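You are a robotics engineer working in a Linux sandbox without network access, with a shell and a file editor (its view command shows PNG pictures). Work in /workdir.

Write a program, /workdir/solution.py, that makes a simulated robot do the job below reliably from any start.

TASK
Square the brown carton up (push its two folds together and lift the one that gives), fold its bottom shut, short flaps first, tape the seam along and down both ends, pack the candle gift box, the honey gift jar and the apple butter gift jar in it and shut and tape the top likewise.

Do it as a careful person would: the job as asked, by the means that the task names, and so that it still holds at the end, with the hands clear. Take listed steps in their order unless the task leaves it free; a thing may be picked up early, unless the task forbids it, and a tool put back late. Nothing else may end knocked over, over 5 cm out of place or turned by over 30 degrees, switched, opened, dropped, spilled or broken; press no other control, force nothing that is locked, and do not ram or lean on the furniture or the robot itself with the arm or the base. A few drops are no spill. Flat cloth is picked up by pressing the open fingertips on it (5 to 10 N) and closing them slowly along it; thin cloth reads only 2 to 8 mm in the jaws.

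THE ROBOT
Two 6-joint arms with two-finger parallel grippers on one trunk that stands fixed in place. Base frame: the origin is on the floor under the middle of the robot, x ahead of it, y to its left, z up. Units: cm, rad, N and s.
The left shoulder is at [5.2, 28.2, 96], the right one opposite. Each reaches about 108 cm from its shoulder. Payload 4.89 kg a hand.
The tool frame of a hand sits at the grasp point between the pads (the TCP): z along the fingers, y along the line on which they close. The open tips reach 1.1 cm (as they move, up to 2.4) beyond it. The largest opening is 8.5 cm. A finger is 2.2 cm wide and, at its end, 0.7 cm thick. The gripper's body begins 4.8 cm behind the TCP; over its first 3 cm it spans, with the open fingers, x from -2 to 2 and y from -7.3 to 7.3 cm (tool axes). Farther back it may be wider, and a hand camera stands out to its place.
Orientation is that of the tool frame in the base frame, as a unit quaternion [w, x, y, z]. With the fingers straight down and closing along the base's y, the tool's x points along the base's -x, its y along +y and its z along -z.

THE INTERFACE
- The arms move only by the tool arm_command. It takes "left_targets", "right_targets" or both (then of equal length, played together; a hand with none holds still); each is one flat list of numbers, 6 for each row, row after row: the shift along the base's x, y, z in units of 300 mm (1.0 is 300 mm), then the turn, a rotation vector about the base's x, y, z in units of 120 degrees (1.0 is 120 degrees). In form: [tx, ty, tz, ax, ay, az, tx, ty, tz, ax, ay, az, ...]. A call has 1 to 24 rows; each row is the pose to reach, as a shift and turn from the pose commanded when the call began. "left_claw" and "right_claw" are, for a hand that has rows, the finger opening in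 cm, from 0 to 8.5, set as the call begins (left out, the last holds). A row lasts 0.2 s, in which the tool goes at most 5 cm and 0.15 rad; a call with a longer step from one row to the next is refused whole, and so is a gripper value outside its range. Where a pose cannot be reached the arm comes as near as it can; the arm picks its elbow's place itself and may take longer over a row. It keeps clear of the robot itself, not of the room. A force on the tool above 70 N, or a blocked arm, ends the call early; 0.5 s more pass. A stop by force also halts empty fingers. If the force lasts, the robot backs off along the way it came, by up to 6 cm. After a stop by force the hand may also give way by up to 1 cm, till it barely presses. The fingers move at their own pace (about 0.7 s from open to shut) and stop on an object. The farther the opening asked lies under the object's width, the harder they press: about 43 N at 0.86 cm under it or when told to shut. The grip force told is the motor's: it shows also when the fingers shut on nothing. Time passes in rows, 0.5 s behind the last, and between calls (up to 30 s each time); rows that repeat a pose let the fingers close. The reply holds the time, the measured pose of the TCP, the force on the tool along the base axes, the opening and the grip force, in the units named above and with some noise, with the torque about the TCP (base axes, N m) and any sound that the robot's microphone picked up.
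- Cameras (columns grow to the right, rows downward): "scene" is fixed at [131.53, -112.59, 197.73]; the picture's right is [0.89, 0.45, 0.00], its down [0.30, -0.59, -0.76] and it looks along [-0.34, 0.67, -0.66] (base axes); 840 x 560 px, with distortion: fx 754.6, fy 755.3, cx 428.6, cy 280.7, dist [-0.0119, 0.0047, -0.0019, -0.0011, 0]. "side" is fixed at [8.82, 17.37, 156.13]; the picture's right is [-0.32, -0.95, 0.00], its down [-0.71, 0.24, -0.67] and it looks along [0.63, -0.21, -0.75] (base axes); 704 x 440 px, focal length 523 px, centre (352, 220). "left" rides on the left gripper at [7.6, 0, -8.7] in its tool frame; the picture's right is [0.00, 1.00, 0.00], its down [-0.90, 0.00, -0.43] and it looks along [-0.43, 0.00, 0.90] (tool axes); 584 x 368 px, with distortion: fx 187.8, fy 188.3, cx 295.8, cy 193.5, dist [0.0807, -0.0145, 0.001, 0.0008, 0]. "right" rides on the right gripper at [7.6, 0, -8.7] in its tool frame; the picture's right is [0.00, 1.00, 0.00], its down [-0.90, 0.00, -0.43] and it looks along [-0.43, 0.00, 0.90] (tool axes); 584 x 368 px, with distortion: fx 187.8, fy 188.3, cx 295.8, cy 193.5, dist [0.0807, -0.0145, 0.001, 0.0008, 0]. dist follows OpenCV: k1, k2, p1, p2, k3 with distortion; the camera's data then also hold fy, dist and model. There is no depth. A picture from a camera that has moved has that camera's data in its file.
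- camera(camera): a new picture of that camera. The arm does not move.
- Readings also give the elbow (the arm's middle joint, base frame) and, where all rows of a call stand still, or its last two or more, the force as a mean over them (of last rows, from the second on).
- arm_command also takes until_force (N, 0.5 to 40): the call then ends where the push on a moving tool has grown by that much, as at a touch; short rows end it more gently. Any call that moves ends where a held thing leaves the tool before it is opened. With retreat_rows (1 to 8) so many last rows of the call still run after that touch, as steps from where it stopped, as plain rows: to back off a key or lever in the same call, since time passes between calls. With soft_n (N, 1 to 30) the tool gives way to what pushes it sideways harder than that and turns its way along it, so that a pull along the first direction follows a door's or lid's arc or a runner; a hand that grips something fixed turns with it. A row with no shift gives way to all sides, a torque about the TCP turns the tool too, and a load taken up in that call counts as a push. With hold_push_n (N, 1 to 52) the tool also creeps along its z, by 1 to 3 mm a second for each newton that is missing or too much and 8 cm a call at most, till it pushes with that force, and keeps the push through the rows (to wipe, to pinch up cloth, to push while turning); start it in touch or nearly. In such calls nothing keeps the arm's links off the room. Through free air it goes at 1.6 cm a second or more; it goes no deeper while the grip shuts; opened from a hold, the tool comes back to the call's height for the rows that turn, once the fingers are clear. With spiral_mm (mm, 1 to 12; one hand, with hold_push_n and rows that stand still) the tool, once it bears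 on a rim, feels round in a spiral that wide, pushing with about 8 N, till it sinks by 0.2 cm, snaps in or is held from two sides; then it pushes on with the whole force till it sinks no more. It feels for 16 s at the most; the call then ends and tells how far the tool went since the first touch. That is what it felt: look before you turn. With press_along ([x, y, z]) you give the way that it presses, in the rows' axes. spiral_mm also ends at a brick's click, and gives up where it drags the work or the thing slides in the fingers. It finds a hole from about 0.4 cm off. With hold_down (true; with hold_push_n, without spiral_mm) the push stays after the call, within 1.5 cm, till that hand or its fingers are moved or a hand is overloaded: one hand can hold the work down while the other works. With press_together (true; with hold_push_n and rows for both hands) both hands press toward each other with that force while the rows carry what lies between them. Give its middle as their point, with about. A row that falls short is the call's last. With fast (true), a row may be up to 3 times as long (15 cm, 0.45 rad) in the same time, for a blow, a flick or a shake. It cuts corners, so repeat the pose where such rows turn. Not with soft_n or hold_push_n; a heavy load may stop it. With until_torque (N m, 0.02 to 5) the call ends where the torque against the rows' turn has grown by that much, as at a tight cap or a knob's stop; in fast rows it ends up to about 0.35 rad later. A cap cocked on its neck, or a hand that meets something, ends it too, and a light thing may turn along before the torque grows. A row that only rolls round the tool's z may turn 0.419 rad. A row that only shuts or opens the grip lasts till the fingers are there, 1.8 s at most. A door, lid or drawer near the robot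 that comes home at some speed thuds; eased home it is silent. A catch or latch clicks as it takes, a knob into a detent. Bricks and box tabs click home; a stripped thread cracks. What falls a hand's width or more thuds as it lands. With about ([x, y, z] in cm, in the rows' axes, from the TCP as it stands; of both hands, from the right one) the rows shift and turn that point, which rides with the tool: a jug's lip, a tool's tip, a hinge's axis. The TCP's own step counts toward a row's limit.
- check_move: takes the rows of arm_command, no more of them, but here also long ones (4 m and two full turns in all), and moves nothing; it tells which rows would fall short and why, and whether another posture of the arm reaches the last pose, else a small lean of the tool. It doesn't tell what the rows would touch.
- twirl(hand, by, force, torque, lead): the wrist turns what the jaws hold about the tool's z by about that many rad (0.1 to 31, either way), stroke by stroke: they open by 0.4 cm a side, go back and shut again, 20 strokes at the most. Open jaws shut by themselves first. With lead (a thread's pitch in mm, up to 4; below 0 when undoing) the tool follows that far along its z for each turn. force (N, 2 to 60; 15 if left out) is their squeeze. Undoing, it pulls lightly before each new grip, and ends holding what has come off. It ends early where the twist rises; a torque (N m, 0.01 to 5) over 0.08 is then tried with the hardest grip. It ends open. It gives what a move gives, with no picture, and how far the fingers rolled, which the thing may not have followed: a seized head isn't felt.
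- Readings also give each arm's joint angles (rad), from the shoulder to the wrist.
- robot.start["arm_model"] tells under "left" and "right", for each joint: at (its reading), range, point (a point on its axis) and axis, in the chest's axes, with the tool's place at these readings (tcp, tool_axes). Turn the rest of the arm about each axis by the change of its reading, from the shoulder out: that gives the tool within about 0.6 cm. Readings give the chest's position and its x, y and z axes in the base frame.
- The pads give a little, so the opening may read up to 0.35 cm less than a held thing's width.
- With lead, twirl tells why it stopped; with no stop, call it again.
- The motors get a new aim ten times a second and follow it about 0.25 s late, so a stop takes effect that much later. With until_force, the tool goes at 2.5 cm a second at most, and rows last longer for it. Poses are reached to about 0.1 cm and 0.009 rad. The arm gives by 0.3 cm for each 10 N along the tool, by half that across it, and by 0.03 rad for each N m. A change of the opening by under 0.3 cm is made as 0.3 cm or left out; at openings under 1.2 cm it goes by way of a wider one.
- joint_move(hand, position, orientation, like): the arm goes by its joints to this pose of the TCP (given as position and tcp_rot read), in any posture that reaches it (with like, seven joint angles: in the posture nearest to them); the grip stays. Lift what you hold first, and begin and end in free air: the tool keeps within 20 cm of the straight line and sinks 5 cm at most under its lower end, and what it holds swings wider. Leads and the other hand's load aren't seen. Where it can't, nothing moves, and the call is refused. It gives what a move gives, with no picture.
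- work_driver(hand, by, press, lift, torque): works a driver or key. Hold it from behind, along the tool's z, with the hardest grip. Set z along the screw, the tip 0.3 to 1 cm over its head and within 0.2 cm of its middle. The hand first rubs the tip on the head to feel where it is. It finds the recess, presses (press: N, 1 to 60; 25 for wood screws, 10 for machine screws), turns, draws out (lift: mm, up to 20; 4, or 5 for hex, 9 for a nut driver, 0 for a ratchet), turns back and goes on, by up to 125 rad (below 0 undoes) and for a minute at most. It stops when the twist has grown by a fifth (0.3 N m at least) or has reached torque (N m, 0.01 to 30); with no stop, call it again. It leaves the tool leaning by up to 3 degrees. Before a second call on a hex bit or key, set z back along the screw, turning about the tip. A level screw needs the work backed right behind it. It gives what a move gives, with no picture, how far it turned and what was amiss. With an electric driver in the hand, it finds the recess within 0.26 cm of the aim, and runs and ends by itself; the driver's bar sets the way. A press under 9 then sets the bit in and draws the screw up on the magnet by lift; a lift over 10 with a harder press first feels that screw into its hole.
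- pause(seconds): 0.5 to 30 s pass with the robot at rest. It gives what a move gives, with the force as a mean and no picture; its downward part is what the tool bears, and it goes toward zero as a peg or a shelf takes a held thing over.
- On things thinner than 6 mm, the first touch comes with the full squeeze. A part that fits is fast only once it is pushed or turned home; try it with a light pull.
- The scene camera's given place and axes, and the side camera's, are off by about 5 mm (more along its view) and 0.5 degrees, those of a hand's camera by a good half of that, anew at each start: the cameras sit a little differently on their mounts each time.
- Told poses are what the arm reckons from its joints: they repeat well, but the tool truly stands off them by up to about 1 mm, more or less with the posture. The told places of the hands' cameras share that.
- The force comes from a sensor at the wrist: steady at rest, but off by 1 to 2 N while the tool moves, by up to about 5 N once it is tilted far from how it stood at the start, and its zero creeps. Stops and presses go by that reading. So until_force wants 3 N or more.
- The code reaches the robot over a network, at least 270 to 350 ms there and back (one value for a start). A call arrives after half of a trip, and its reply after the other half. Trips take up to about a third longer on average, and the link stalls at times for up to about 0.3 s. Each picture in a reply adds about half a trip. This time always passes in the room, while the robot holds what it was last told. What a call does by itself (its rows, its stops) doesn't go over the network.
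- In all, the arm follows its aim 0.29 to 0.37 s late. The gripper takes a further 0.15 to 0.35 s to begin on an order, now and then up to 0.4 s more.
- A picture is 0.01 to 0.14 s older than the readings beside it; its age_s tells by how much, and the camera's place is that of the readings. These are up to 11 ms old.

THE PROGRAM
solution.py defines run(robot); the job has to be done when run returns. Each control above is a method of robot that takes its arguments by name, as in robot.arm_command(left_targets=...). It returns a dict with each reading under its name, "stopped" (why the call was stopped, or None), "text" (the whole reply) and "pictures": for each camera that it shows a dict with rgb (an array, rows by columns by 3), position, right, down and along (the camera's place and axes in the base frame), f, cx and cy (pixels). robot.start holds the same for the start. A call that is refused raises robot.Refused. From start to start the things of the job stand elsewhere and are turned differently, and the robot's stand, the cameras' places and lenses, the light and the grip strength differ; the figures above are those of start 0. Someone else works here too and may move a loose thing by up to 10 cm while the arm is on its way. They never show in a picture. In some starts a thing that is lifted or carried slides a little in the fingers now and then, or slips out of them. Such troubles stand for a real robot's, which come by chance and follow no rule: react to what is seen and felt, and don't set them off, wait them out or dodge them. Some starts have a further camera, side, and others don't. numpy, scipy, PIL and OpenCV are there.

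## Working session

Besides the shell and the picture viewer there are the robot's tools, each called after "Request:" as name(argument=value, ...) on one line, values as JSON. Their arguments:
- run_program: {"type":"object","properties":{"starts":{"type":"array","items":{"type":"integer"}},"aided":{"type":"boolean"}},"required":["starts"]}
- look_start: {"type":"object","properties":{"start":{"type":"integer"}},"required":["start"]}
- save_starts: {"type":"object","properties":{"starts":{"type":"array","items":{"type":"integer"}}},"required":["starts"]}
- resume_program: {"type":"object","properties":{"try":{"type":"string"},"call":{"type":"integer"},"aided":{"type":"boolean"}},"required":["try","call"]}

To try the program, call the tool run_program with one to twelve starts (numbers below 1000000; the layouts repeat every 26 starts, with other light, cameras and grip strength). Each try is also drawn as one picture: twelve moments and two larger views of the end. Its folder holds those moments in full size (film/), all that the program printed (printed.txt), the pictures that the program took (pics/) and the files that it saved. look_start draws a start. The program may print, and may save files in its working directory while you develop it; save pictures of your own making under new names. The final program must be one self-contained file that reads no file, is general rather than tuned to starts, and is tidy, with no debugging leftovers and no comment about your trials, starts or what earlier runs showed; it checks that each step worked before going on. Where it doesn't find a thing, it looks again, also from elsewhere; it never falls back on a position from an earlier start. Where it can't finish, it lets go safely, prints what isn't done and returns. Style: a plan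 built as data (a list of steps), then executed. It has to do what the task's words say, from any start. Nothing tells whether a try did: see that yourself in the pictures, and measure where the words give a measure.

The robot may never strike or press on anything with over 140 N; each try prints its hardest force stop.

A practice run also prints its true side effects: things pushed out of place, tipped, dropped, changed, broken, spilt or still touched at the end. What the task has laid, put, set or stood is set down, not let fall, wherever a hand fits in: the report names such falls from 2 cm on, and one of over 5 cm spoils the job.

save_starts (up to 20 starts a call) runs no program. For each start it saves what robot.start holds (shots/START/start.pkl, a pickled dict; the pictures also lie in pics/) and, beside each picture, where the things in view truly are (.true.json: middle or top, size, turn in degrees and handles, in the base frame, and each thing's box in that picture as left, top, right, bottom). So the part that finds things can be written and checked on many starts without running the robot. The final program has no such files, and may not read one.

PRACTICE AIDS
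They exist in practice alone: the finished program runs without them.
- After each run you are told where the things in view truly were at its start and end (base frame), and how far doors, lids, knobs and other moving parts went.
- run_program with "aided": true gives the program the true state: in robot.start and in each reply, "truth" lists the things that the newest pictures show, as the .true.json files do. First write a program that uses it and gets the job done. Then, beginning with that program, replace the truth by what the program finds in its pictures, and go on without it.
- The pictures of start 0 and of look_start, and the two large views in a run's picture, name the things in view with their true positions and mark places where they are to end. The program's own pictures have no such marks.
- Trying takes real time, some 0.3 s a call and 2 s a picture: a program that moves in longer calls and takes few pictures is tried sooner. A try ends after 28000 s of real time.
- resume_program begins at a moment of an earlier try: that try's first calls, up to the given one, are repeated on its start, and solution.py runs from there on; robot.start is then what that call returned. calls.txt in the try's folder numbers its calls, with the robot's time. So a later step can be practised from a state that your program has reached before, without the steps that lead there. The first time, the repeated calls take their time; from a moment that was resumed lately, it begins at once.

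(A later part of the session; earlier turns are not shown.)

```bash
cd /workdir; cat src/5_eyes.py src/6_poses.py
```

```text
# ---------------------------------------------------------------- finding the things

GOODS = (CANDLES, HONEY, APPLE_BUTTER)


def printed_end(views, spot):
    """The flat carton's spot, heading for the end with the printed wall: that is the fold which can rise."""
    grid = np.dstack([*np.meshgrid(np.arange(2, 14, 0.15), np.arange(-4.5, 4.5, 0.15)), np.full((60, 80), 1.2)])

    def roughness(way):
        total = 0.0
        for view in views:
            light, card = (view.sample(view.colours[name], way.world(grid)) for name in ('light', 'card'))
            shown = cv2.erode(cv2.blur(card, (9, 9)), disc(4)) > 0.6
            total += float((np.abs(light - cv2.blur(light, (9, 9))) / (light + 10))[shown].sum()) / max(shown.sum(), 1000)
        return total

    return max((spot, spot.step(yaw=180)), key=roughness)


class Eyes:
    """Finds the things in pictures and keeps where they are."""

    def __init__(self, robot, arms, bench):
        self.robot, self.arms, self.bench = robot, arms, bench
        self.fixed = [camera for camera in robot.start['pictures'] if camera not in HANDS]
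        self.known = {}

    def take(self, *cameras):
        return [View(self.robot.camera(camera=camera)['pictures'][camera], self.bench, 1.0 if camera in HANDS else 0.3)
                for camera in cameras]

    def keep(self, match):
        self.known[match.kind.name] = match
        self.bench.note(match.kind.name, extent(match))

    def expect(self, kind, spot, extras=None):
        """Notes where a thing should be now that it has been handled."""
        self.keep(Match(kind, spot, kind.extras if extras is None else extras, 0.0, False))

    def spot(self, kind):
        return self.known[kind.name].spot

    def survey(self, height=46):
        """Pictures of the whole table: of each quarter by a free hand, and by the fixed cameras."""
        cells = Bench.CELLS[self.bench.top & (np.linalg.norm(Bench.CELLS[..., :2], axis=2) < 135)]
        along = np.linalg.svd(cells - cells.mean(axis=0), full_matrices=False)[2][0]
        quarters = [part.mean(axis=0) for part in np.array_split(cells[np.argsort(cells @ along * along[1])], 4)]
        views = []
        for right, left in ((0, 2), (1, 3)):
            goals = {hand: overlook(hand, quarters[index] - 15 * outward(hand, quarters[index]), height)
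                     for hand, index in (('left', left), ('right', right)) if not self.arms.load[hand]}
            self.arms.travel(goals, dict.fromkeys(goals, 8.5))
            views += self.take(*goals)
        return views + self.take(*self.fixed)

    def seek(self, views, *kinds):
        """Looks for a thing, in any of its forms, wherever no other thing is known to be. Tells whether it is found."""
        name, allowed = kinds[0].name, self.bench.inset > -2
        for other, points in self.bench.things.items():
            if other != name:
                allowed = allowed & (depth_inside(~self.bench.footprint(points)) > 1.5)
        yaw = self.known[name].spot.yaw if name in self.known else 0.0
        match = best_of([search(views, kind, allowed, yaw) for kind in kinds])
        if match.sound:
            self.keep(match)
        return match.sound

    def take_stock(self):
        """Maps the table and finds all that the job needs."""
        views = self.take(*HANDS, *self.fixed)
        self.bench.find_top(views)
        self.bench.find_obstacles()
        for height in (46, 36, 54):
            views += self.survey(height)
            self.bench.find_top(views)
            missing = [kind.name for kind in (FLAT, GUN, *GOODS) if not self.seek(views, kind)]
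            if not missing:
                self.bench.find_obstacles()
                self.expect(FLAT, printed_end(views, self.spot(FLAT)))
                return
        raise Trouble('not found: ' + ', '.join(missing))

    def inspect(self, stations, *kinds, tolerance=3.0):
        """Looks at a thing from near, from the poses that `stations` gives for it, and follows it if it has moved."""
        for _ in range(4):
            before = self.known[kinds[0].name]
            goals = stations(before)
            self.arms.travel(goals, dict.fromkeys(goals, 8.5))
            views = self.take(*goals)
            match = best_of([fit(views, kind, before.spot, before.extras if kind is before.kind else None) for kind in kinds])
            if match.sound:
                self.keep(match)
                if match.spot.near(before.spot, tolerance, 12) and match.kind is before.kind:
                    return match
            elif not self.seek(views + self.take(*self.fixed), *kinds):
                self.seek(self.survey(), *kinds)
        raise Trouble(f'the {kinds[0].name} is not to be seen as it should be')


# ---------------------------------------------------------------- where the hands go at the carton
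# A spot is the middle of the carton's footprint. The left hand works on its -u end and its +v side.

def at_ends(spot):
    return ('left', -spot.u), ('right', spot.u)


def at_sides(spot):
    return ('left', spot.v), ('right', -spot.v)


def watch_poses(match):
    """Both hands looking at the carton from its ends."""
    if match.kind is FLAT:
        return {hand: overlook(hand, match.spot.p + vec(0, side, 0), 30) for hand, side in (('left', 17), ('right', -17))}
    top = extent(match)[:, 2].max() - TABLE
    return {hand: within_reach(hand, Pose(match.spot.at(z=max(top, 15) + 7) + out * 19, leaning(-out, 28)))
            for hand, out in at_ends(match.spot)}


def slide_poses(spot, way, reach):
    """Shut fingertips on the flat carton, on either side of its middle."""
    line = spot.step(yaw=way)
    return {hand: touching(line.at(z=1.3) + out * reach, UP, leaning(-out, 12), 0) for hand, out in at_ends(line)}


def heel_pose(spot, lean, gap=0.0):
    """The left fingers at the foot of the fold that stays on the table."""
    R = leaning(spot.u, lean)
    return Pose(spot.at(-HALF_LENGTH - gap, 0, 0.05 + 2.5 * sin(lean)) - R @ vec(-1.1, 0, tip_reach(5)), R)


def fold_pose(spot, angle, press=0.0, depth=1.6):
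    """The right fingers against the fold that rises, with the end walls at this angle to the table."""
    lean = float(np.interp(angle, [60, 85, 105, 115], [0, 25, 45, 55]))
    R, normal = leaning(-spot.u, -lean), spot.u * cos(lean) + UP * sin(lean)
    fold = spot.at(HALF_LENGTH + 2 * HALF_WIDTH * cos(angle), 0, BOARD + 2 * HALF_WIDTH * sin(angle))
    fold += normal * (BOARD * max(sin(angle - lean), sin(lean)) - press)
    return Pose(fold - R @ vec(-1.1, 0, tip_reach(5) - depth), R)


CLAMP_CLAWS = {'left': 6.0, 'right': 0.0}


def clamp_poses(spot, height, share, gap):
    """The hands against the end walls, part way through a quarter turn: the left one drives, the right is the pivot."""
    rolls = {'left': 45 - 90 * share, 'right': 44 - 44 * share}
    return {hand: touching(spot.at(z=height) + out * (END + gap), out,
                           frame(-out * cos(60) - spin(spot.u, rolls[hand]) @ UP * sin(60), out), CLAMP_CLAWS[hand])
            for hand, out in at_ends(spot)}


def flap_pose(hinge, out, angle, radius, lean, opening, gap):
    """Fingertips on the outside of a flap that is folded inward by this angle."""
    along, normal = UP * cos(angle) - out * sin(angle), out * cos(angle) + UP * sin(angle)
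    R = leaning(-out, lean)
    if angle < -lean:
        return Pose(hinge + along * FLAP + R @ vec(1.45 + gap, 0, 2.0 - tip_reach(opening)), R)
    return touching(hinge + along * radius + normal * (BOARD + gap), normal, R, opening)


def short_flap_poses(spot, hinge, angle, gap=0.0):
    return {hand: flap_pose(spot.at(z=hinge - 0.05) + out * HALF_LENGTH, out, angle, 5.5 - max(angle, 0) / 145, 22, 3, gap)
            for hand, out in at_ends(spot)}


def long_flap_poses(spot, hinge, angle, gap=0.0):
    return {hand: flap_pose(spot.at(z=hinge + 0.15) + out * HALF_WIDTH, out, angle, 5.5 - max(angle, 0) / 100, 25, 6, gap)
            for hand, out in at_sides(spot)}


def spread_poses(spot, angle, gap=0.0):
    """Fingertips on the insides of the long top flaps, which are folded outward by this angle."""
    poses = {}
    for (hand, out), (_, end) in zip(at_sides(spot), at_ends(spot)):
        along, normal = UP * cos(angle) + out * sin(angle), UP * sin(angle) - out * cos(angle)
        point = spot.at(z=TOP_HINGE + 0.1) + out * HALF_WIDTH + end * 4 + along * 5.8 + normal * gap
        poses[hand] = touching(point, normal, frame(-UP, out), 3)
    return poses


def straddle(spot, hinge, angle):
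    """The pose and opening in which the left hand holds both long flaps at this angle, a finger on each."""
    opening = min(8.5, 2 * (HALF_WIDTH - 5.6 * sin(angle) + BOARD * cos(angle)))
    return touching(spot.at(-3, 0, hinge + 5.6 * cos(angle) + BOARD * sin(angle)), UP, leaning(spot.u, 25), opening), opening


def pin_pose(spot, top):
    """The left fingertips on the shut carton, beside the tape and out of the gun's way."""
    return touching(spot.at(-4, 5.8, top), UP, frame(spot.u * 1.19 - spot.v * 1.43 - UP, spot.v), 0)


# The hand in the gun's frame, and the gun as balls in the hand's frame.
GUN_GRIP = Pose(vec(3.5, 0, 0.4), frame(vec(1, 0, -1), vec(1, 0, 1)))
GUN_LOAD = [(*(vec(u, v, 0) - GUN_GRIP.p) @ GUN_GRIP.R, radius)
            for u, v, radius in ((-4.5, 0, 2.4), (*ROLL, 5.8), (18.5, -1, 3.2), (22.5, -2.8, 3.0))]


def gun_grip_pose(spot):
    return Pose(spot.world(GUN_GRIP.p + UP * GUN_AXIS_HEIGHT), spot.axes.T @ GUN_GRIP.R)


def roller_pose(spot, u, z, facing, press, lean, roller=ROLLER):
    """The right hand bearing with the gun's roller on the point (u, z) of a face, allowing for how the grip gives.

    The face looks toward +u at 0 and up at 90. The gun hangs straight down at a lean of 0.
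    """
    normal, along = spot.u * cos(facing) + UP * sin(facing), spot.u * sin(lean) - UP * cos(lean)
    across = cross(-spot.v, along)
    give = press * (0.04 * along * (along @ normal) + 0.12 * across * (across @ normal))
    axes = np.column_stack([along, across, -spot.v])
    origin = spot.at(u, 0, z) + normal * ROLLER_RADIUS - give - axes @ roller
    return Pose(origin + axes @ GUN_GRIP.p, axes @ GUN_GRIP.R)


# How each gift is held: its width, and the TCP's place on it. How it is packed: the TCP's place, and the tool's tilt.
Handling = namedtuple('Handling', 'width offset height radius place tilt')
HANDLING = {CANDLES.name: Handling(4.8, 2.0, 3.2, 6.5, (5.2, 2.0, 1.3), 14),
            HONEY.name: Handling(5.35, 0.0, 5.3, 2.7, (-0.6, 3.3, 0.4), 0),
            APPLE_BUTTER.name: Handling(5.35, 0.0, 5.3, 2.7, (-0.6, -3.3, 0.4), 0)}


def packed_pose(spot, name):
    how = HANDLING[name]
    return Pose(spot.at(*how.place) + UP * how.height, spin(-spot.v, how.tilt) @ frame(-UP, -spot.v * np.sign(how.place[1])))


# ---------------------------------------------------------------- choosing where to work

Station = namedtuple('Station', 'poses load', defaults=((),))


def squaring_stations(flat):
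    spot = flat.step(-HALF_WIDTH)
    return [Station({'left': heel_pose(spot, 0, 1.5), 'right': fold_pose(spot, 0, -1.5, 0.3)}),
            Station({'left': heel_pose(spot, 38, 0.5), 'right': fold_pose(spot, 105)}),
            Station({'right': fold_pose(spot, 135)}),
            Station(clamp_poses(spot, SIDE, 0, 3))]


def making_stations(spot):
    stations = [Station(clamp_poses(spot, height, share, 3)) for height, share in ((SIDE, 0), (HALF_TUBE, 0), (HALF_TUBE, 1), (6, 1))]
    for hinge, wide in ((BOTTOM_HINGE, 0), (TOP_HINGE, -55)):
        top = hinge + 0.4
        stations += [Station(short_flap_poses(spot, hinge, angle, gap)) for angle, gap in ((0, 3), (140, 0))]
        stations += [Station(long_flap_poses(spot, hinge, angle, gap)) for angle, gap in ((wide, 2), (90, 0))]
        stations += [Station({'left': straddle(spot, hinge, 90)[0], 'right': roller_pose(spot, *place)}, GUN_LOAD)
                     for place in ((END + 4, top - 6, 0, 0, 0), (3, top, 90, 0, 0))]
        stations += [Station({'left': pin_pose(spot, top), 'right': roller_pose(spot, *place)}, GUN_LOAD)
                     for place in ((-4, top, 90, 0, 20), (-END, top - 1, 180, 0, 56), (-END - 3, top - 6, 180, 0, 50))]
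    stations += [Station(spread_poses(spot, angle)) for angle in (0, 80)]
    return stations + [Station({'left': packed_pose(spot, kind.name)}) for kind in GOODS]


def carpet(spot, half_u, half_v):
    """Small balls that cover a rectangle on the table."""
    points = spot.world(block(np.linspace(-half_u, half_u, 11), np.linspace(-half_v, half_v, 8), (1,)))
    return np.column_stack([points, np.full(len(points), 0.5)])


def bodies(station):
    return [body(hand, joints(hand, pose)[0], station.load if hand == 'right' else ())[1] for hand, pose in station.poses.items()]


class Planner:
    """Chooses where the carton is squared and made up, and where gifts that are in the way wait meanwhile."""
    MOVABLE = ('table', 'carton', *HANDLING)

    def __init__(self, eyes, bench):
        self.eyes, self.bench = eyes, bench
        self.square = self.work = self.busy = None

    def margins(self, stations, without=MOVABLE):
        """For each station the least room: to the joints' limits, between the arms, and to what is on the table."""
        margins = []
        for station in stations:
            balls = bodies(station)
            gaps = [arm_gap(one[:ARM_BALLS], other) for one, other in itertools.permutations(balls, 2)]
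            margins.append(min(self.bench.headroom(np.vstack(balls), without), *gaps,
                               *(room(hand, pose) for hand, pose in station.poses.items())))
        return np.array(margins)

    def support(self, spot, half_u, half_v):
        return self.bench.read(self.bench.inset, spot.world(block((-half_u, half_u), (-half_v, half_v), (0,)))).min()

    def squaring_margins(self, flat):
        return np.append(self.margins(squaring_stations(flat)),
                         [self.support(flat, HALF_FLAT + 2, 4), self.support(flat, HALF_FLAT, HALF_TUBE) + 5,
                          self.bench.headroom(carpet(flat, HALF_FLAT, HALF_TUBE), self.MOVABLE) + 1])

    def making_margins(self, spot):
        return np.append(self.margins(making_stations(spot)),
                         [self.support(spot, END, SIDE), self.bench.headroom(carpet(spot, END, 16), self.MOVABLE)])

    def slide_route(self, start, goal):
        """The spots through which the flat carton passes, turning on the way or at its end, and the room round it."""
        routes = [[start.toward(goal, share) for share in np.linspace(0, 1, 9)]]
        shifted = Spot(*goal.p[:2], start.yaw)
        routes.append([a.toward(b, share) for a, b in ((start, shifted), (shifted, goal)) for share in np.linspace(0, 1, 5)])
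        rooms = [min(3.0, *(self.bench.headroom(carpet(spot, HALF_FLAT, HALF_TUBE), self.MOVABLE) for spot in route[2:]))
                 for route in routes]
        return routes[int(np.argmax(rooms))], max(rooms)

    def best_spot(self, worth, start):
        """Starts from the best of a few spots that face the robot, on the way from the start to before its chest."""
        seeds = [Spot(*start.toward(Spot(60, -5), share).p[:2], yaw) for share in (0, 0.4, 0.8) for yaw in (-45, -65, -85)]
        seed = max(seeds, key=worth)
        return seed.step(*climb(lambda state: worth(seed.step(*state)), vec(0, 0, 0), (1, 1, 3), [(-40, 40)] * 3, 4, 1))

    def choose(self):
        flat = self.eyes.spot(FLAT)

        def ease(margins):
            return -float((np.maximum(4 - margins, 0) ** 2).sum())

        def squaring_worth(spot):
            return (ease(np.append(self.squaring_margins(spot), self.slide_route(flat, spot)[1] + 1))
                    - 0.1 * norm(spot.p - flat.p) - 0.03 * abs(wrap(spot.yaw - flat.yaw)))

        self.square = flat if self.squaring_margins(flat).min() >= 2 else self.best_spot(squaring_worth, flat)
        tube = self.square.step(-HALF_WIDTH)
        self.work = self.best_spot(lambda spot: ease(self.making_margins(spot)) - 0.1 * norm(spot.p - tube.p), tube)
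        if min(self.squaring_margins(self.square).min(), self.making_margins(self.work).min()) < 0:
            raise Trouble('there is no place on the table where the arms can work on the carton')
        balls = [ball for station in squaring_stations(self.square) + making_stations(self.work) for ball in bodies(station)]
        balls += [carpet(spot, HALF_FLAT, HALF_TUBE) for spot in self.slide_route(flat, self.square)[0]]
        balls += [carpet(tube.toward(self.work, share), END + 4, 16) for share in (0, 0.5, 1)]
        balls = np.vstack(balls)
        self.busy = balls[balls[:, 2] - balls[:, 3] < TABLE + 12]

    def elbow_room(self, places, radius):
        """The room between gifts at these places and all that moves while the carton is made up."""
        beside = np.linalg.norm(places[:, None, :2] - self.busy[None, :, :2], axis=2) - radius
        return (np.hypot(np.maximum(beside, 0), np.maximum(self.busy[:, 2] - TABLE - JAR_HEIGHT, 0)) - self.busy[:, 3]).min(axis=1)

    def in_the_way(self, kind):
        spot, radius = self.eyes.spot(kind), HANDLING[kind.name].radius
        return self.elbow_room(spot.p[None], radius)[0] < 2.5 or room('left', Pose(spot.at(z=4), leaning(outward('left', spot.p), 0))) < 2

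    def parking(self, kind, hand):
        """The nearest free place that is out of the way and within reach."""
        radius, heights = HANDLING[kind.name].radius, self.bench.heights(('table', kind.name))
        free = (self.bench.inset > radius + 3) & (depth_inside(heights <= 0) > radius + 7)
        places = Bench.CELLS[::2, ::2][free[::2, ::2]]
        places = places[self.elbow_room(places, radius) > 4.5]
        for place in sorted(places, key=lambda place: norm(place - self.eyes.spot(kind).p)):
            poses = {arm: Pose(place + UP * 4, leaning(outward(arm, place), 0)) for arm in {hand, 'left'}}
            if self.margins([Station({arm: pose}) for arm, pose in poses.items()], ('table', kind.name)).min() > 3:
                return place
        raise Trouble(f'there is no free place for the {kind.name}')
```

```bash
cd /workdir; cat src/7_carton.py src/8_gifts.py src/9_plan.py
```

```text
# ---------------------------------------------------------------- working on the carton

def both(opening):
    return dict.fromkeys(HANDS, opening)


class Carton:
    """Slides, squares, turns and folds the carton."""

    def __init__(self, arms, eyes, planner):
        self.arms, self.eyes, self.planner = arms, eyes, planner

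    def look(self, *kinds):
        return self.eyes.inspect(watch_poses, *kinds)

    def come_down(self, poses, claws, height=7.0):
        self.arms.travel(lifted(poses, height), claws)
        self.arms.approach(poses)

    def rise(self, height):
        self.arms.move(lifted(self.arms.aim, height), step=2.0)

    def slide_once(self, route):
        """Takes the flat carton along a route under two fingertips, set as far apart as the arms allow."""
        def worth(choice):
            stations = [slide_poses(spot, *choice) for spot in (route[0], route[len(route) // 2], route[-1])]
            on_table = min(self.planner.bench.read(self.planner.bench.inset, pose.p) for poses in stations for pose in poses.values())
            return 3 * min(3.0, on_table, self.planner.margins(map(Station, stations)).min()) + choice[1]

        choice = max(((way, reach) for way in range(0, 360, 15) for reach in (7, 9, 11, 13, 15, 17)
                      if reach * abs(cos(way)) <= HALF_FLAT - 2.5 and reach * abs(sin(way)) <= HALF_TUBE - 2.5), key=worth)
        start = slide_poses(route[0], *choice)
        self.arms.travel(lifted(start, 2.5), both(0))
        heights = {hand: self.arms.feel(hand, -UP * 4.5)[2] - start[hand].p[2] - 0.3 for hand in HANDS}
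        self.arms.move(*({hand: moved(pose, UP * heights[hand]) for hand, pose in slide_poses(spot, *choice).items()}
                         for spot in route), step=1.0, turn=0.06)
        self.rise(6)
        self.eyes.expect(FLAT, route[-1])

    def slide(self):
        """Brings the flat carton to where it can be squared."""
        goal = self.planner.square
        enough = min(1.5, self.planner.squaring_margins(goal).min() - 0.8)
        for _ in range(7):
            spot = self.look(FLAT).spot
            if spot.near(goal, 3, 8) and self.planner.squaring_margins(spot).min() >= enough:
                return
            route = self.planner.slide_route(spot, goal)[0]
            self.slide_once([stop for stop in route if abs(wrap(stop.yaw - spot.yaw)) <= 45])
        raise Trouble('the carton does not slide to its place')

    def open_up(self, spot):
        """Pushes the two folds together and lifts the one that gives. Tells the spot as the fingers felt it."""
        arms = self.arms
        arms.travel(lifted({'left': heel_pose(spot, 0, 1.5), 'right': fold_pose(spot, 0, -1.7, 0.3)}, 3), both(5))
        for hand in HANDS:
            arms.feel(hand, -UP * 4)
            if arms.aim[hand].p[2] > TABLE + tip_reach(5) + 0.5:
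                raise Trouble(f'the {hand} hand came down on the carton')
            arms.shift(hand, UP * 0.05)
        arms.feel('right', -spot.u * 5, force=8)
        heel, fold = arms.aim['left'], arms.aim['right']
        if abs((fold.p - heel.p) @ spot.u - 2 * HALF_FLAT - 2.0) > 1.0:
            raise Trouble('the folds are not between the hands')
        spot = spot.step(spot.local(heel.p)[0] + HALF_LENGTH + 1.1)
        arms.move({'left': moved(heel, spot.u * 1.4), 'right': moved(fold, -spot.u * 1.65)}, step=0.2)
        arms.move(*({'left': moved(heel, spot.u * push), 'right': fold_pose(spot, angle, press, depth)}
                    for angle, push, press, depth in ((5, 1.4, 1.65, 1.0), (10, 1.4, 1.6, 1.0), (20, 0.8, 1.0, 1.0),
                                                      (30, 0.4, 0.5, 1.3), (45, 0.2, 0.3, 1.6), (60, 0.0, 0.1, 1.6))), step=0.6)
        return spot

    def square(self):
        """Opens the carton into a tube and bends it past square, since its creases spring back."""
        arms, match = self.arms, self.look(self.eyes.known['carton'].kind)
        if match.kind is FLAT:
            self.slide()
            spot, angle = self.open_up(self.eyes.spot(FLAT).step(-HALF_WIDTH)), 60
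        else:
            spot, angle = match.spot, match.extras[0]
            self.come_down({'left': heel_pose(spot, 0, 1.0), 'right': fold_pose(spot, angle, -1.5)}, both(5), 15)
        self.eyes.expect(TUBE, spot, (angle,))
        arms.move({'left': heel_pose(spot, 0, 0.5)}, {'left': heel_pose(spot, 38, 1.0)}, {'left': heel_pose(spot, 38, 0.5)},
                  step=1.0, turn=0.08)
        arms.move(*({'right': fold_pose(spot, a, 0.1)} for a in np.arange(angle + 5, 108, 5)), step=1.3)
        arms.move(*({'left': moved(heel_pose(spot, 38, gap), UP * height), 'right': fold_pose(spot, a, 0.2)}
                    for gap, height, a in ((6.5, 3, 108), (14.5, 12, 112))), step=2.0)
        arms.move(*({'right': fold_pose(spot, a, 0.2)} for a in range(115, 136, 5)), step=1.0)
        arms.wait(15)
        arms.move(*({'right': fold_pose(spot, a, 0.2 if a > 100 else -0.2)} for a in range(130, 59, -5)), step=1.3)
        arms.shift('right', UP * 8)
        self.eyes.expect(TUBE, spot)
        self.check_square()

    def check_square(self):
        match = self.look(TUBE)
        if match.extras[0] < 12:
            self.eyes.expect(FLAT, match.spot.step(HALF_WIDTH))
        if match.extras[0] < 68:
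            raise Trouble(f'the walls stand at only {match.extras[0]:.0f} degrees')

    def carry(self, start, goal, heights, turning, lift=1.5):
        """Squeezes the carton between the hands and sets it on another spot, with or without a quarter turn."""
        def poses(share, gap, raised=0.0):
            angle = 90 * share * turning
            height = heights[0] * cos(angle) + heights[1] * sin(angle) + raised
            return clamp_poses(start.toward(goal, share), height, share if turning else 0.5, gap)

        self.arms.travel(lifted(poses(0, 5.5), 8), CLAMP_CLAWS)
        self.arms.approach(poses(0, 3.0))
        rest = {hand: self.arms.force(hand) for hand in HANDS}
        self.arms.move(poses(0, -0.35), step=0.4)
        if min((self.arms.force(hand) - rest[hand]) @ out for hand, out in at_ends(start)) < 3:
            raise Trouble('the carton is not between the hands')
        self.arms.move(*(poses(share, -0.35, lift) for share in np.linspace(0, 1, 13)), step=1.5)
        self.arms.move(poses(1, -0.35), poses(1, 0.5), step=0.4)
        self.arms.move(poses(1, 3.0), lifted(poses(1, 5.5), 10), step=1.5)

    def turn(self, before, after, heights):
        """Turns the carton by a quarter, away from the robot, onto the work spot."""
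        match = self.look(before, after) if self.eyes.known['carton'].kind is after else self.look(before)
        if match.kind is before:
            middle = match.spot.step(HALF_WIDTH * cos(match.extras[0])) if before is TUBE else match.spot
            self.carry(middle, self.planner.work, heights, True)
            self.eyes.expect(after, self.planner.work)
            if self.look(after, before).kind is not after:
                raise Trouble('the carton did not turn')

    def settle(self, kind):
        """Finds the standing carton, and takes it back to the work spot if it has come far from there."""
        match = self.look(kind)
        if not match.spot.near(self.planner.work, 3, 8):
            height = HALF_TUBE if kind is BOTTOM_UP else 6.3
            self.carry(match.spot, self.planner.work, (height, height), False, 0.6 if kind is BOTTOM_UP else 0.0)
            self.eyes.expect(kind, self.planner.work, match.extras)
            match = self.look(kind)
        return match

    def bend(self, poses, angles, seconds, guarded=()):
        """Takes a pair of flaps through angles and holds them at the last. Both hands must feel their flap there."""
        rest = {hand: self.arms.force(hand) for hand in HANDS}
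        if guarded and self.arms.move(*map(poses, guarded), step=0.5, until=20):
            self.arms.move(poses(guarded[0]), step=1.0)
            raise Jammed('the flaps catch on something')
        self.arms.move(*map(poses, angles), step=0.7)
        self.arms.wait(seconds)
        if min(norm(self.arms.force(hand) - rest[hand]) for hand in HANDS) < 1.3:
            raise Trouble('a hand has missed its flap')

    def fold_short_flaps(self, kind, hinge):
        """Bends both short flaps far past level and holds them there, so that they stay down."""
        match = self.settle(kind)
        poses = partial(short_flap_poses, match.spot, hinge)
        self.come_down(poses(0, 3), both(3))
        self.bend(poses, range(151, 158, 3), 15, guarded=range(0, 150, 5))
        self.arms.move(*map(poses, range(150, 59, -10)), lifted(poses(60), 10), step=1.2)
        self.eyes.expect(kind, match.spot, (90, 90, *match.extras[2:]))

    def fold_long_flaps(self, kind, hinge, start):
        """Folds both long flaps down from an angle and holds them, so that one hand can shut them later."""
        spot = self.settle(kind).spot
        poses = partial(long_flap_poses, spot, hinge)
        self.come_down(poses(start, 2.0), both(6))
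        try:
            self.bend(poses, range(65, 101, 5), 20, guarded=range(start, 61, 5))
        except Jammed:
            self.rise(10)
            self.fold_short_flaps(kind, hinge)
            raise
        self.arms.move(*map(poses, range(95, 19, -5)), lifted(poses(20, 3), 6), step=1.0)
        self.eyes.expect(kind, spot, (90, 90, 52, 52))

    def spread_flaps(self):
        """Bends the long top flaps outward, to make room for a hand."""
        spot = self.settle(UPRIGHT).spot
        poses = partial(spread_poses, spot)
        self.come_down(poses(0, 1.5), both(3))
        self.bend(poses, range(0, 81, 5), 2)
        self.arms.move(*map(poses, range(75, 19, -5)), lifted(poses(20), 8), step=1.5)
        self.eyes.expect(UPRIGHT, spot, (0, 0, -44, -44))


# ---------------------------------------------------------------- handling the gifts

class Gifts:
    """Moves gifts out of the way, and packs them."""

    def __init__(self, arms, eyes, planner, carton):
        self.arms, self.eyes, self.planner, self.carton = arms, eyes, planner, carton
        self.packed = set()

    def grasps(self, kind, spot):
        how = HANDLING[kind.name]
        ways = [heading(spot.yaw + turn) for turn in range(0, 360, kind.period or 20)]
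        return [Pose(spot.at(z=how.height) - way * how.offset, frame(-UP, way)) for way in ways]

    def ease(self, hand, kind, pose):
        """The room that a hand has at a grasp, with a slight liking for its camera on the robot's side."""
        margins = self.planner.margins([Station({hand: pose}), Station({hand: moved(pose, UP * 10)})], ('table', kind.name))
        return min(margins.min(), 5.0) - 0.5 * pose.R[:, 0] @ outward(hand, pose.p)

    def best_grasp(self, hand, kind, spot):
        return max(self.grasps(kind, spot), key=partial(self.ease, hand, kind))

    def pick(self, hand, kind):
        """Takes a gift from above. Tells how far its middle lies from where it should in the hand."""
        arms, how = self.arms, HANDLING[kind.name]
        arms.travel({other: aside(other) for other in HANDS if other != hand})
        spot = self.eyes.inspect(lambda match: {hand: moved(self.best_grasp(hand, kind, match.spot), UP * 10)}, kind, tolerance=2.0).spot
        grasp = max(self.grasps(kind, spot), key=lambda pose: pose.R[:, 0] @ arms.aim[hand].R[:, 0])
        arms.move({hand: moved(grasp, UP * 7)})
        arms.approach({hand: grasp})
        near = fit(self.eyes.take(hand), kind, spot, stride=1.0)
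        if not near.spot.near(spot, 1.2, 15):
            raise Trouble(f'the {kind.name} is no longer between the fingers')
        arms.grip(hand, how.width - 0.45, how.width, [(how.offset + x, 0, how.height - 2.7, 3.0) for x in (2.7 - how.radius, how.radius - 2.7)])
        self.eyes.bench.note(kind.name, None)
        arms.shift(hand, UP * 3, step=1.5)

    def set_down(self, hand, kind, pose, height):
        """Lowers a gift from a height until it stands, and lets go only then."""
        arms = self.arms
        arms.travel({hand: moved(pose, UP * height)})
        if not arms.move({hand: moved(pose, -UP * 1.5)}, step=0.5, until=4.0) or arms.aim[hand].p[2] > pose.p[2] + 2.4:
            raise Trouble(f'the {kind.name} did not come to stand')
        arms.release(hand, HANDLING[kind.name].width + 0.9)
        arms.move({hand: moved(pose, UP * max(height, 9))}, step=2.0)

    def put_on_table(self, hand, kind, place):
        spots = [Spot(*place[:2], yaw) for yaw in range(0, 180, 30 if kind.period else 180)]
        pose, spot = max(((self.best_grasp(hand, kind, spot), spot) for spot in spots), key=lambda pair: self.ease(hand, kind, pair[0]))
        self.set_down(hand, kind, pose, 3)
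        self.eyes.expect(kind, spot)

    def clear_the_way(self):
        """Sets aside the gifts that stand where the carton and the hands will be."""
        for kind in sorted(GOODS, key=lambda kind: -norm(self.eyes.spot(kind).p - self.planner.work.p)):
            if self.planner.in_the_way(kind):
                spot = self.eyes.spot(kind)
                hand = 'left' if self.ease('left', kind, self.best_grasp('left', kind, spot)) > 0.5 else 'right'
                place = self.planner.parking(kind, hand)
                self.pick(hand, kind)
                self.put_on_table(hand, kind, place)
                if not self.eyes.inspect(lambda _: {hand: self.arms.aim[hand]}, kind).spot.near(Spot(*place[:2]), 2.5):
                    raise Trouble(f'the {kind.name} is not where it was put')

    def pack(self, kind):
        spot = self.carton.settle(UPRIGHT).spot
        self.pick('left', kind)
        self.set_down('left', kind, packed_pose(spot, kind.name), TOP_HINGE + FLAP + 2)
        self.packed.add(kind.name)


# ---------------------------------------------------------------- taping

class TapeGun:
    """Fetches the tape gun with the right hand, lays a strip with it and puts it back."""
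    PRESS = 6.5

    def __init__(self, arms, eyes, planner, carton):
        self.arms, self.eyes, self.planner, self.carton = arms, eyes, planner, carton
        self.home = self.mark = None
        self.roller = ROLLER

    def over(self, spot):
        grip = gun_grip_pose(spot)
        return moved(grip, UP * 9 - grip.R[:, 2] * 3)

    def grip_room(self, spot):
        return room('right', gun_grip_pose(spot), self.over(spot))

    def finger_on_handle(self, spot):
        """The shut fingertips on the end of the handle, as upright as they can reach it."""
        point = spot.at(-5, 0, GUN_AXIS_HEIGHT + 1.7)
        way = outward('right', point)
        poses = [touching(point, UP, leaning(spin(UP, turn) @ way, tilt) @ np.diag([-1, -1, 1]), 0)
                 for tilt in range(20, 71, 3) for turn in (-9, 9, -14, 14)]
        return max(poses, key=lambda pose: min(room('right', pose), 1.5))

    def drag(self, spot):
        """Pulls the gun by the end of its handle, the way that will leave it easiest to grip."""
        def trailed(way, length):
            tail, yaw = spot.at(-5), spot.yaw
            for _ in range(length):
                tail, yaw = tail + heading(way), yaw - math.degrees(sin(way - yaw) / 14)
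            return Spot(*tail[:2], yaw).step(5)

        def worth(choice):
            after, finger = trailed(*choice), moved(start, heading(choice[0]) * choice[1])
            free = min(self.planner.support(after, 6, 2), self.planner.bench.headroom(carpet(after.step(9), 16, 6), ('table', GUN.name)))
            return min(self.grip_room(after), 4) + 3 * min(free - 3, room('right', finger) - 0.5, 0) - 0.05 * choice[1]

        start = self.finger_on_handle(spot)
        way, length = max(((way, length) for way in range(0, 360, 10) for length in (4, 7, 10, 13)
                           if cos(way - spot.yaw) < 0.3), key=worth)
        self.arms.travel({'right': moved(start, UP * 4 - start.R[:, 2] * 4)}, {'right': 0})
        self.arms.move({'right': moved(start, UP * 2)}, step=1.5)
        if self.arms.feel('right', -UP * 4, force=6)[2] > start.p[2] - 1.5:
            self.arms.shift('right', -UP * 0.4)
            self.arms.shift('right', heading(way) * length, step=0.6)
            self.eyes.expect(GUN, trailed(way, length))
        self.arms.shift('right', UP * 6 - start.R[:, 2] * 2, step=1.5)

    def roll_in_hand(self):
        """Where the hand's camera sees the red middle of the roll, in the gun's frame."""
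        hand, view = self.arms.pose('right'), self.eyes.take('right')[0]
        face = np.dstack([*np.meshgrid(np.arange(-5, 5, 0.1), np.arange(-5, 5, 0.1)), np.full((100, 100), 2.4)])
        points = hand.p + (face + vec(*ROLL, 0) - GUN_GRIP.p) @ GUN_GRIP.R @ hand.R.T
        red = view.sample(view.colours['red'], points) * (np.hypot(face[..., 0], face[..., 1]) < 5)
        return (face * red[..., None]).sum(axis=(0, 1))[:2] / (red.sum() + 1e-6)

    def check_hold(self):
        if norm(self.roll_in_hand() - self.mark) > 0.45:
            raise Slipped('the tape gun has slid in the fingers')

    def take(self):
        arms = self.arms
        for _ in range(6):
            spot = self.eyes.inspect(lambda match: {'right': overlook('right', match.spot.at(8), 28)}, GUN).spot
            if self.grip_room(spot) > 1.0:
                break
            self.drag(spot)
        else:
            raise Trouble('the tape gun does not come within reach')
        spot = self.eyes.inspect(lambda match: {'right': self.over(match.spot)}, GUN, tolerance=2.0).spot
        grip = gun_grip_pose(spot)
        arms.move({'right': moved(grip, UP * 4 - grip.R[:, 2] * 3)}, claws={'right': 6})
        arms.approach({'right': grip})
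        arms.grip('right', 0, 2.2, GUN_LOAD)
        self.eyes.bench.note(GUN.name, None)
        self.home, self.mark = spot, self.roll_in_hand()
        arms.shift('right', UP * 4, step=1.5)

    def put_back(self):
        arms, grip = self.arms, gun_grip_pose(self.home)
        if arms.load['right']:
            arms.travel({'right': moved(grip, UP * 5)})
            arms.feel('right', -UP * 7, force=3.5)
            arms.release('right', 6)
            arms.shift('right', UP * 6 - grip.R[:, 2] * 4)
            self.eyes.expect(GUN, self.home)

    def gauge(self, spot):
        """Touches the table with the roller, to learn how far it stands from the hand."""
        pose = roller_pose(spot, END + 7, 0, 90, 0, 0)
        self.arms.travel({'right': moved(pose, UP * 3)})
        self.roller = ROLLER + vec(self.arms.feel('right', -UP * 5, force=3.5)[2] - pose.p[2], 0, 0)
        self.arms.shift('right', UP * 3)

    def shut_flaps(self, spot, hinge):
        self.arms.travel({'left': moved(straddle(spot, hinge, 30)[0], UP * 5)}, {'left': 8.5})
        for angle in (30, 40, 47, 55, 65, 80, 90):
            pose, opening = straddle(spot, hinge, angle)
            self.arms.move({'left': pose}, step=0.4, claws={'left': opening})

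    def roll(self, spot, track, facing, rest, press):
        """Rolls along a face through (u, z, lean), adjusting the press to the force felt. Tells the last press."""
        normal = spot.u * cos(facing) + UP * sin(facing)
        for u, z, lean in track:
            self.arms.move({'right': roller_pose(spot, u, z, facing, press, lean, self.roller)}, step=0.6, turn=0.08)
            press = float(np.clip(press + 0.5 * (self.PRESS - (self.arms.force('right') - rest) @ normal), -10, 30))
        return press

    def lay_strip(self, spot, top):
        """Rolls the tape up the far end, along the seam and down the near end, and cuts it there."""
        arms = self.arms

        def at(*place):
            return {'right': roller_pose(spot, *place, self.roller)}

        arms.move(at(END + 2.5, top - 6, 0, 0, 0))
        rest = arms.force('right')
        far = END + (arms.feel('right', -spot.u * 4.5, force=3) - at(END, top - 6, 0, 0, 0)['right'].p) @ spot.u
        arms.shift('left', -UP * 0.6, step=0.3)
        press = self.roll(spot, [(far, top - down, 0) for down in (6, 6, 4.5, 2.5, 1)], 0, rest, self.PRESS)
        arms.move(*(at(far - 0.45 + 0.45 * cos(facing), top - 0.45 + 0.45 * sin(facing), facing, self.PRESS, 0)
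                    for facing in (15, 30, 45, 60, 75, 90)), step=0.25)
        press = self.roll(spot, [(u, top, 0) for u in (10, 8.5, 6, 3)], 90, rest, self.PRESS + 3)
        pin = pin_pose(spot, top)
        arms.shift('left', UP * 3, step=0.5)
        arms.shift('left', spot.v * 10 - spot.u * 8 + UP * 3)
        arms.swing('left', moved(pin, spot.v * 6 - spot.u * 5 + UP * 4), 0)
        arms.move({'left': moved(pin, UP * 1.5)})
        arms.move({'left': moved(pin, -UP * 0.9)}, step=0.3)
        self.roll(spot, [(u, top, lean) for u, lean in ((0, 8), (-3, 17), (-6, 25), (-8.5, 31), (-10.6, 35))], 90, rest, press)
        near = -END - 0.15
        arms.move(*(at(near + 0.2 + 0.2 * cos(facing), top - 0.1 + 0.2 * sin(facing), facing, 0, lean)
                    for facing, lean in ((90, 38), (120, 44), (150, 50), (180, 56))), at(near, top - 1.4, 180, 0, 56), step=0.4)
        press = self.roll(spot, [(-END + 0.2, top - down, 56) for down in (1.4, 1.4, 2.4, 3.5, 5, 6)], 180, arms.force('right'), self.PRESS)
        arms.heard = ''
        for lean in (52, 48, 46, 44, 43, 42, 41, 40, 39, 38):
            arms.move(at(-END + 0.2, top - 6, 180, press - 3, lean), step=0.4)
            if 'snap' in arms.heard:
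                break
        arms.shift('right', -spot.u * (4 if 'snap' in arms.heard else 14), step=1.0)
        arms.shift('left', UP * 4, step=1.0)
        arms.shift('left', spot.v * 12 + UP * 6)
        arms.move(at(-END - 4, top + 5, 180, 0, 42), at(END + 5, top + 5, 90, 0, 0))

    def tape(self, kind, hinge):
        self.carton.settle(kind)
        self.take()
        spot = self.eyes.inspect(lambda match: {'left': watch_poses(match)['left']}, kind).spot
        self.gauge(spot)
        self.check_hold()
        self.shut_flaps(spot, hinge)
        self.lay_strip(spot, hinge + 0.4)
        self.eyes.expect(kind, spot, (90, 90, 90, 90))
        self.put_back()
        self.carton.look(kind)


# ---------------------------------------------------------------- the job

Step = namedtuple('Step', 'what do')
TRIES = 3


class Job:
    def __init__(self, robot):
        self.bench = Bench()
        self.arms = Arms(robot, self.bench)
        self.eyes = Eyes(robot, self.arms, self.bench)
        self.planner = Planner(self.eyes, self.bench)
        self.carton = Carton(self.arms, self.eyes, self.planner)
        self.gifts = Gifts(self.arms, self.eyes, self.planner, self.carton)
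        self.gun = TapeGun(self.arms, self.eyes, self.planner, self.carton)

    def plan(self):
        carton, gifts, gun = self.carton, self.gifts, self.gun
        return [Step('find the things', self.eyes.take_stock),
                Step('choose where to work', self.planner.choose),
                Step('clear the way', gifts.clear_the_way),
                Step('square the carton', carton.square),
                Step('turn it bottom up', partial(carton.turn, TUBE, BOTTOM_UP, (SIDE, HALF_TUBE))),
                Step('fold the short bottom flaps', partial(carton.fold_short_flaps, BOTTOM_UP, BOTTOM_HINGE)),
                Step('fold the long bottom flaps', partial(carton.fold_long_flaps, BOTTOM_UP, BOTTOM_HINGE, 0)),
                Step('tape the bottom', partial(gun.tape, BOTTOM_UP, BOTTOM_HINGE)),
                Step('lay the carton on its side', partial(carton.turn, BOTTOM_UP, LYING, (HALF_TUBE, SIDE))),
                Step('stand it on its bottom', partial(carton.turn, LYING, UPRIGHT, (SIDE, 6.3))),
                Step('spread the long top flaps', carton.spread_flaps),
                *(Step(f'pack the {kind.name}', partial(gifts.pack, kind)) for kind in GOODS),
                Step('fold the short top flaps', partial(carton.fold_short_flaps, UPRIGHT, TOP_HINGE)),
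                Step('fold the long top flaps', partial(carton.fold_long_flaps, UPRIGHT, TOP_HINGE, -55)),
                Step('tape the top', partial(gun.tape, UPRIGHT, TOP_HINGE))]

    def let_go(self):
        self.arms.move(lifted(self.arms.aim, 10), step=1.5)
        if self.gun.home:
            self.gun.put_back()

    def attempt(self, step):
        for _ in range(TRIES):
            try:
                step.do()
                return True
            except Trouble as trouble:
                print(f'{step.what}: {trouble}')
                self.let_go()
        return False


def run(robot):
    job = Job(robot)
    plan = job.plan()
    for index, step in enumerate(plan):
        if not job.attempt(step):
            print('Not done: ' + '; '.join(left.what for left in plan[index:]))
            return
    print('The carton is packed and taped.')
```

```bash
cd /workdir; cat dev/spy.py; cat dev/lg.sh dev/f.sh dev/ed.py; cat dev/sheet.py dev/crop.py; ls runs | tail -8; ls runs/052_start0
```

```text
# ======== development only
import json, traceback, time as _time, builtins
_log = open('log.txt', 'w')
def print(*a):
    _log.write(' '.join(str(x) for x in a) + '\n'); _log.flush()
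TRUTH = {}; NOW = set(); CLOCK = [0, 0]
OPT = globals().get('OPT', {})
class Spy:
    def __init__(s, robot):
        s.r = robot; s.Refused = robot.Refused; s.start = dict(robot.start); s.note(robot.start)
        if OPT.get('noside', True): s.start['pictures'] = {k: v for k, v in s.start['pictures'].items() if k != 'side'}
        s.tl = open('truth.jsonl', 'w'); s.fl = open('forces.txt', 'w')
    def note(s, r):
        t = r.get('truth')
        if t:
            NOW.clear()
            for k in (t['things'] if isinstance(t, dict) else t): TRUTH[k['name']] = k; NOW.add(k['name'])
        CLOCK[0] = r.get('t', CLOCK[0])
    def __getattr__(s, name):
        def call(**kw):
            CLOCK[1] += 1
            r = getattr(s.r, name)(**kw); s.note(r)
            if name == 'camera':
                s.tl.write(json.dumps([CLOCK[1], kw['camera'], r.get('truth')]) + '\n'); s.tl.flush()
            else:
                who = [f.name for f in traceback.extract_stack() if f.name not in ('call', 'play', 'move', 'run', 'attempt', '<module>', 'wrapped', 'shift')][-2:]
                s.fl.write('%d %.0f %s ' % (CLOCK[1], r['t'], '.'.join(who)) + ' '.join('%s %s F%s w%.1f g%.0f' % (h[0], np.round(JOB.planner.work.local(vec(*r[h + '_position'])) if JOB.planner.work else r[h + '_position'], 1), np.round((JOB.planner.work.axes if JOB.planner.work else np.eye(3)) @ r[h + '_contact_force']).astype(int), r[h + '_grip_width'], r[h + '_grip_force']) for h in HANDS) + ' ' + str(r['stopped'] or '')[:60] + ' '.join(re.findall(r'heard:.*', r['text'])) + '\n'); s.fl.flush()
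                extra = [l for l in r['text'].split('\n') if 'out of reach' in l or 'thud' in l or 'snap' in l]
                if r['stopped'] and 'changed' not in r['stopped']: extra.append(r['stopped'])
                if extra: print('   !!', CLOCK[1], '.'.join(who), [e[:110] for e in extra])
                big = max(norm(r[h + '_contact_force']) for h in HANDS)
                if big > 30 and 'open_up' not in who: print('   force', CLOCK[1], '.'.join(who), round(big))
            return r
        return call
def tflaps(side):
    return [round(TRUTH.get('brown carton %s %s flap' % (s, side), {}).get('now', -999)) for s in ('left', 'right', 'front', 'back')]
def carton_truth(kind):
    c = TRUTH.get('brown carton')
    if not c: return None
    sp = Spot(*c['centre'][:2], c['yaw'])
    if kind is FLAT: return sp.step(7.5)
    if kind is TUBE: return sp
    b = TRUTH.get('brown carton back wall'); l = TRUTH.get('brown carton left wall'); r = TRUTH.get('brown carton right wall')
    for a, bb, along in ((l, r, 0), (c, b, 90)):
        if a and bb and a['name'] in NOW and bb['name'] in NOW and not (along and kind is LYING):
            d = vec(*bb['centre']) - a['centre']
            return Spot(*((vec(*bb['centre']) + a['centre']) / 2)[:2], bearing(d) + along)
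def err(m):
    t = None
    if m.kind.name == 'carton': t = carton_truth(m.kind)
    elif m.kind is GUN and 'red tape gun' in NOW:
        g = TRUTH['red tape gun']; t = Spot(*g['centre'][:2], g['yaw']).step(-9.3, -2.1)
    elif m.kind.name in TRUTH: t = Spot(*TRUTH[m.kind.name]['centre'][:2], TRUTH[m.kind.name]['yaw'])
    e = '' if t is None else 'err %.1f %.1f %.0f' % (*m.spot.local(t.p)[:2], wrap(t.yaw - m.spot.yaw, 180) if m.kind.period else 0)
    if m.kind is TUBE: e += ' wall %s' % TRUTH.get('brown carton right wall', {}).get('now')
    if m.kind is BOTTOM_UP or m.kind is UPRIGHT: e += ' %s' % tflaps('bottom' if m.kind is BOTTOM_UP else 'top')
    return e
KN = {id(FLAT): 'flat', id(TUBE): 'tube', id(LYING): 'lying', id(BOTTOM_UP): 'botup', id(UPRIGHT): 'upright'}
def show(m): return '%s %.1f %.1f %.0f %s s%.2f%s %s' % (KN.get(id(m.kind), m.kind.name[:6]), *m.spot.p[:2], wrap(m.spot.yaw), [round(x) for x in m.extras] or '', m.score, '' if m.sound else '!', err(m))
_keep = Eyes.keep
def keep(s, m):
    if m.sound: print('   see', CLOCK[1], show(m))
    _keep(s, m)
Eyes.keep = keep
_seek = Eyes.seek
def seek(s, views, *kinds):
    ok = _seek(s, views, *kinds)
    if not ok or len(s.known) == 5: print('   seek', CLOCK[1], kinds[0].name, ok)
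    return ok
Eyes.seek = seek
_choose = Planner.choose
def choose(s):
    try: _choose(s)
    finally: print('   square %.0f %.0f %.0f m%.1f work %.0f %.0f %.0f m%.1f' % (*s.square.p[:2], s.square.yaw, s.squaring_margins(s.square).min(), *s.work.p[:2], s.work.yaw, s.making_margins(s.work).min()))
Planner.choose = choose
_attempt = Job.attempt
def attempt(s, step):
    print('==', step.what, 'call', CLOCK[1], 't %.0f' % CLOCK[0])
    if OPT.get('until') == step.what: return False
    return _attempt(s, step)
Job.attempt = attempt
_init = Job.__init__
def init(s, robot):
    global JOB
    JOB = s; _init(s, robot)
Job.__init__ = init
_run = run
def run(robot):
    try: _run(Spy(robot))
    except Exception: print(traceback.format_exc()[-1500:])
import pickle, glob
def _kinds(): return [k for k in globals().values() if isinstance(k, Kind)]
def _sp(s): return s and (s.p[0], s.p[1], s.yaw)
def _ps(t): return t and Spot(*t)
def dump(j, what):
    ks = _kinds(); p = j.planner
    pickle.dump(dict(what=what, bench={k: v for k, v in j.bench.__dict__.items() if k != 'roofs'}, known={n: ([k is m.kind for k in ks].index(True), _sp(m.spot), m.extras) for n, m in j.eyes.known.items()},
                     plan=(_sp(p.square), _sp(p.work), p.busy), home=_sp(j.gun.home), origin=_sp(getattr(j.gun, 'origin', None)), packed=j.gifts.packed), open('state_%d.pkl' % CLOCK[1], 'wb'))
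def restore(j):
    t, c = OPT['resume']; d = pickle.load(open(glob.glob('/workdir/runs/%s_*/state_%d.pkl' % (t, c))[0], 'rb')); ks = _kinds()
    j.bench.__dict__.update(d['bench']); CLOCK[1] = c
    for n, (k, s, e) in d['known'].items(): j.eyes.known[n] = Match(ks[k], _ps(s), e, 0, False)
    j.planner.square, j.planner.work, j.planner.busy = _ps(d['plan'][0]), _ps(d['plan'][1]), d['plan'][2]
    j.gun.home = _ps(d['home']); j.gifts.packed = d['packed']
    if d.get('origin'): j.gun.origin = _ps(d['origin'])
    return d['what']
_attempt2 = Job.attempt
def attempt2(s, step):
    if OPT.get('resume'):
        if 'what' not in OPT: OPT['what'] = restore(s)
        if step.what != OPT['what']: return True
        del OPT['resume']
        if 'experiment' in globals(): experiment(s); return False
    dump(s, step.what)
    return _attempt2(s, step)
Job.attempt = attempt2
#!/bin/bash
# lg.sh [n] [grep pattern]: logs of the newest n runs
for d in $(ls -d /workdir/runs/*/ | tail -${1:-1}); do echo "## $(basename $d)"; grep -E "${2:-.}" $d/log.txt | cut -c1-200; done
#!/bin/bash
# f.sh run from to
d=$(ls -d /workdir/runs/${1/last/}*/ | tail -1)
awk -v a=$2 -v b=$3 '$1>=a && $1<=b' $d/forces.txt | sed -e 's/  */ /g' -e 's/\[ /[/g' -e 's/stopped in row/STOP/' -e 's/_run_code\.//' | cut -c1-${4:-150}
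def sub(f,*pairs):
    f='/workdir/src/'+f if not f.startswith('/') else f
    s=open(f).read()
    for a,b in zip(pairs[::2],pairs[1::2]):
        assert s.count(a)==1,(f,a,s.count(a))
        s=s.replace(a,b)
    open(f,'w').write(s)
def cut(f,a,b,new):
    f='/workdir/src/'+f
    s=open(f).read(); assert s.count(a)==1,(f,a,s.count(a))
    i=s.index(a); j=s.index(b,i+1) if b else len(s)
    open(f,'w').write(s[:i]+new+s[j:])
import sys,glob,cv2,numpy as np,os
# usage: sheet.py run_dir pattern cols scale [first last]
d=sys.argv[1]
if d=='last': d=sorted(glob.glob('/workdir/runs/*'),key=os.path.getmtime)[-1]
elif not os.path.isdir(d): d=sorted(glob.glob('/workdir/runs/%s*'%d))[-1]
pat=sys.argv[2]; cols=int(sys.argv[3]); sc=float(sys.argv[4])
fs=sorted(f for p in pat.split(',') for f in glob.glob(f'{d}/pics/*{p}.png') if not os.path.basename(f).startswith('000'))
fs.sort(key=lambda f:int(os.path.basename(f).split('_')[0]))
if len(sys.argv)>5: fs=fs[int(sys.argv[5]):(int(sys.argv[6]) if len(sys.argv)>6 else None)]
ims=[]
for f in fs:
    im=cv2.imread(f); im=cv2.resize(im,None,fx=sc,fy=sc,interpolation=cv2.INTER_CUBIC if sc>1 else cv2.INTER_AREA)
    cv2.putText(im,os.path.basename(f)[:-4],(5,18),0,0.6,(0,255,255),2); ims.append(im)
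H=max(i.shape[0] for i in ims); W=max(i.shape[1] for i in ims)
ims=[cv2.copyMakeBorder(i,0,H-i.shape[0],0,W-i.shape[1],0) for i in ims]
while len(ims)%cols: ims.append(ims[0]*0)
cv2.imwrite('/workdir/tmp/a.png',np.vstack([np.hstack(ims[i:i+cols]) for i in range(0,len(ims),cols)]))
print(d,len(fs))
import sys,glob,cv2,numpy as np,os
# usage: crop.py run pattern x0 x1 y0 y1 scale cols [first last]
d=sys.argv[1]
if d=='last': d=sorted(glob.glob('/workdir/runs/*'),key=os.path.getmtime)[-1]
elif not os.path.isdir(d): d=sorted(glob.glob('/workdir/runs/%s*'%d))[-1]
pat=sys.argv[2]; x0,x1,y0,y1=map(int,sys.argv[3:7]); sc=float(sys.argv[7]); cols=int(sys.argv[8])
fs=sorted(f for p in pat.split(',') for f in glob.glob(f'{d}/pics/*{p}.png') if not os.path.basename(f).startswith('000'))
fs.sort(key=lambda f:int(os.path.basename(f).split('_')[0]))
if len(sys.argv)>9: fs=fs[int(sys.argv[9]):(int(sys.argv[10]) if len(sys.argv)>10 else None)]
ims=[]
for f in fs:
    im=cv2.imread(f)[y0:y1,x0:x1]; im=cv2.resize(im,None,fx=sc,fy=sc,interpolation=cv2.INTER_CUBIC if sc>1 else cv2.INTER_AREA)
    cv2.putText(im,os.path.basename(f)[:-4],(5,18),0,0.6,(0,255,255),2); ims.append(im)
while len(ims)%cols: ims.append(ims[0]*0)
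cv2.imwrite('/workdir/tmp/a.png',np.vstack([np.hstack(ims[i:i+cols]) for i in range(0,len(ims),cols)]))
print(d,len(fs))
048_start9
049_start0
050_start0
051_start0
052_start0
052_start13
052_start14
052_start9
calls.txt
film
film.png
forces.txt
log.txt
pics
printed.txt
solution.py
state_0.pkl
state_10.pkl
truth.jsonl
```

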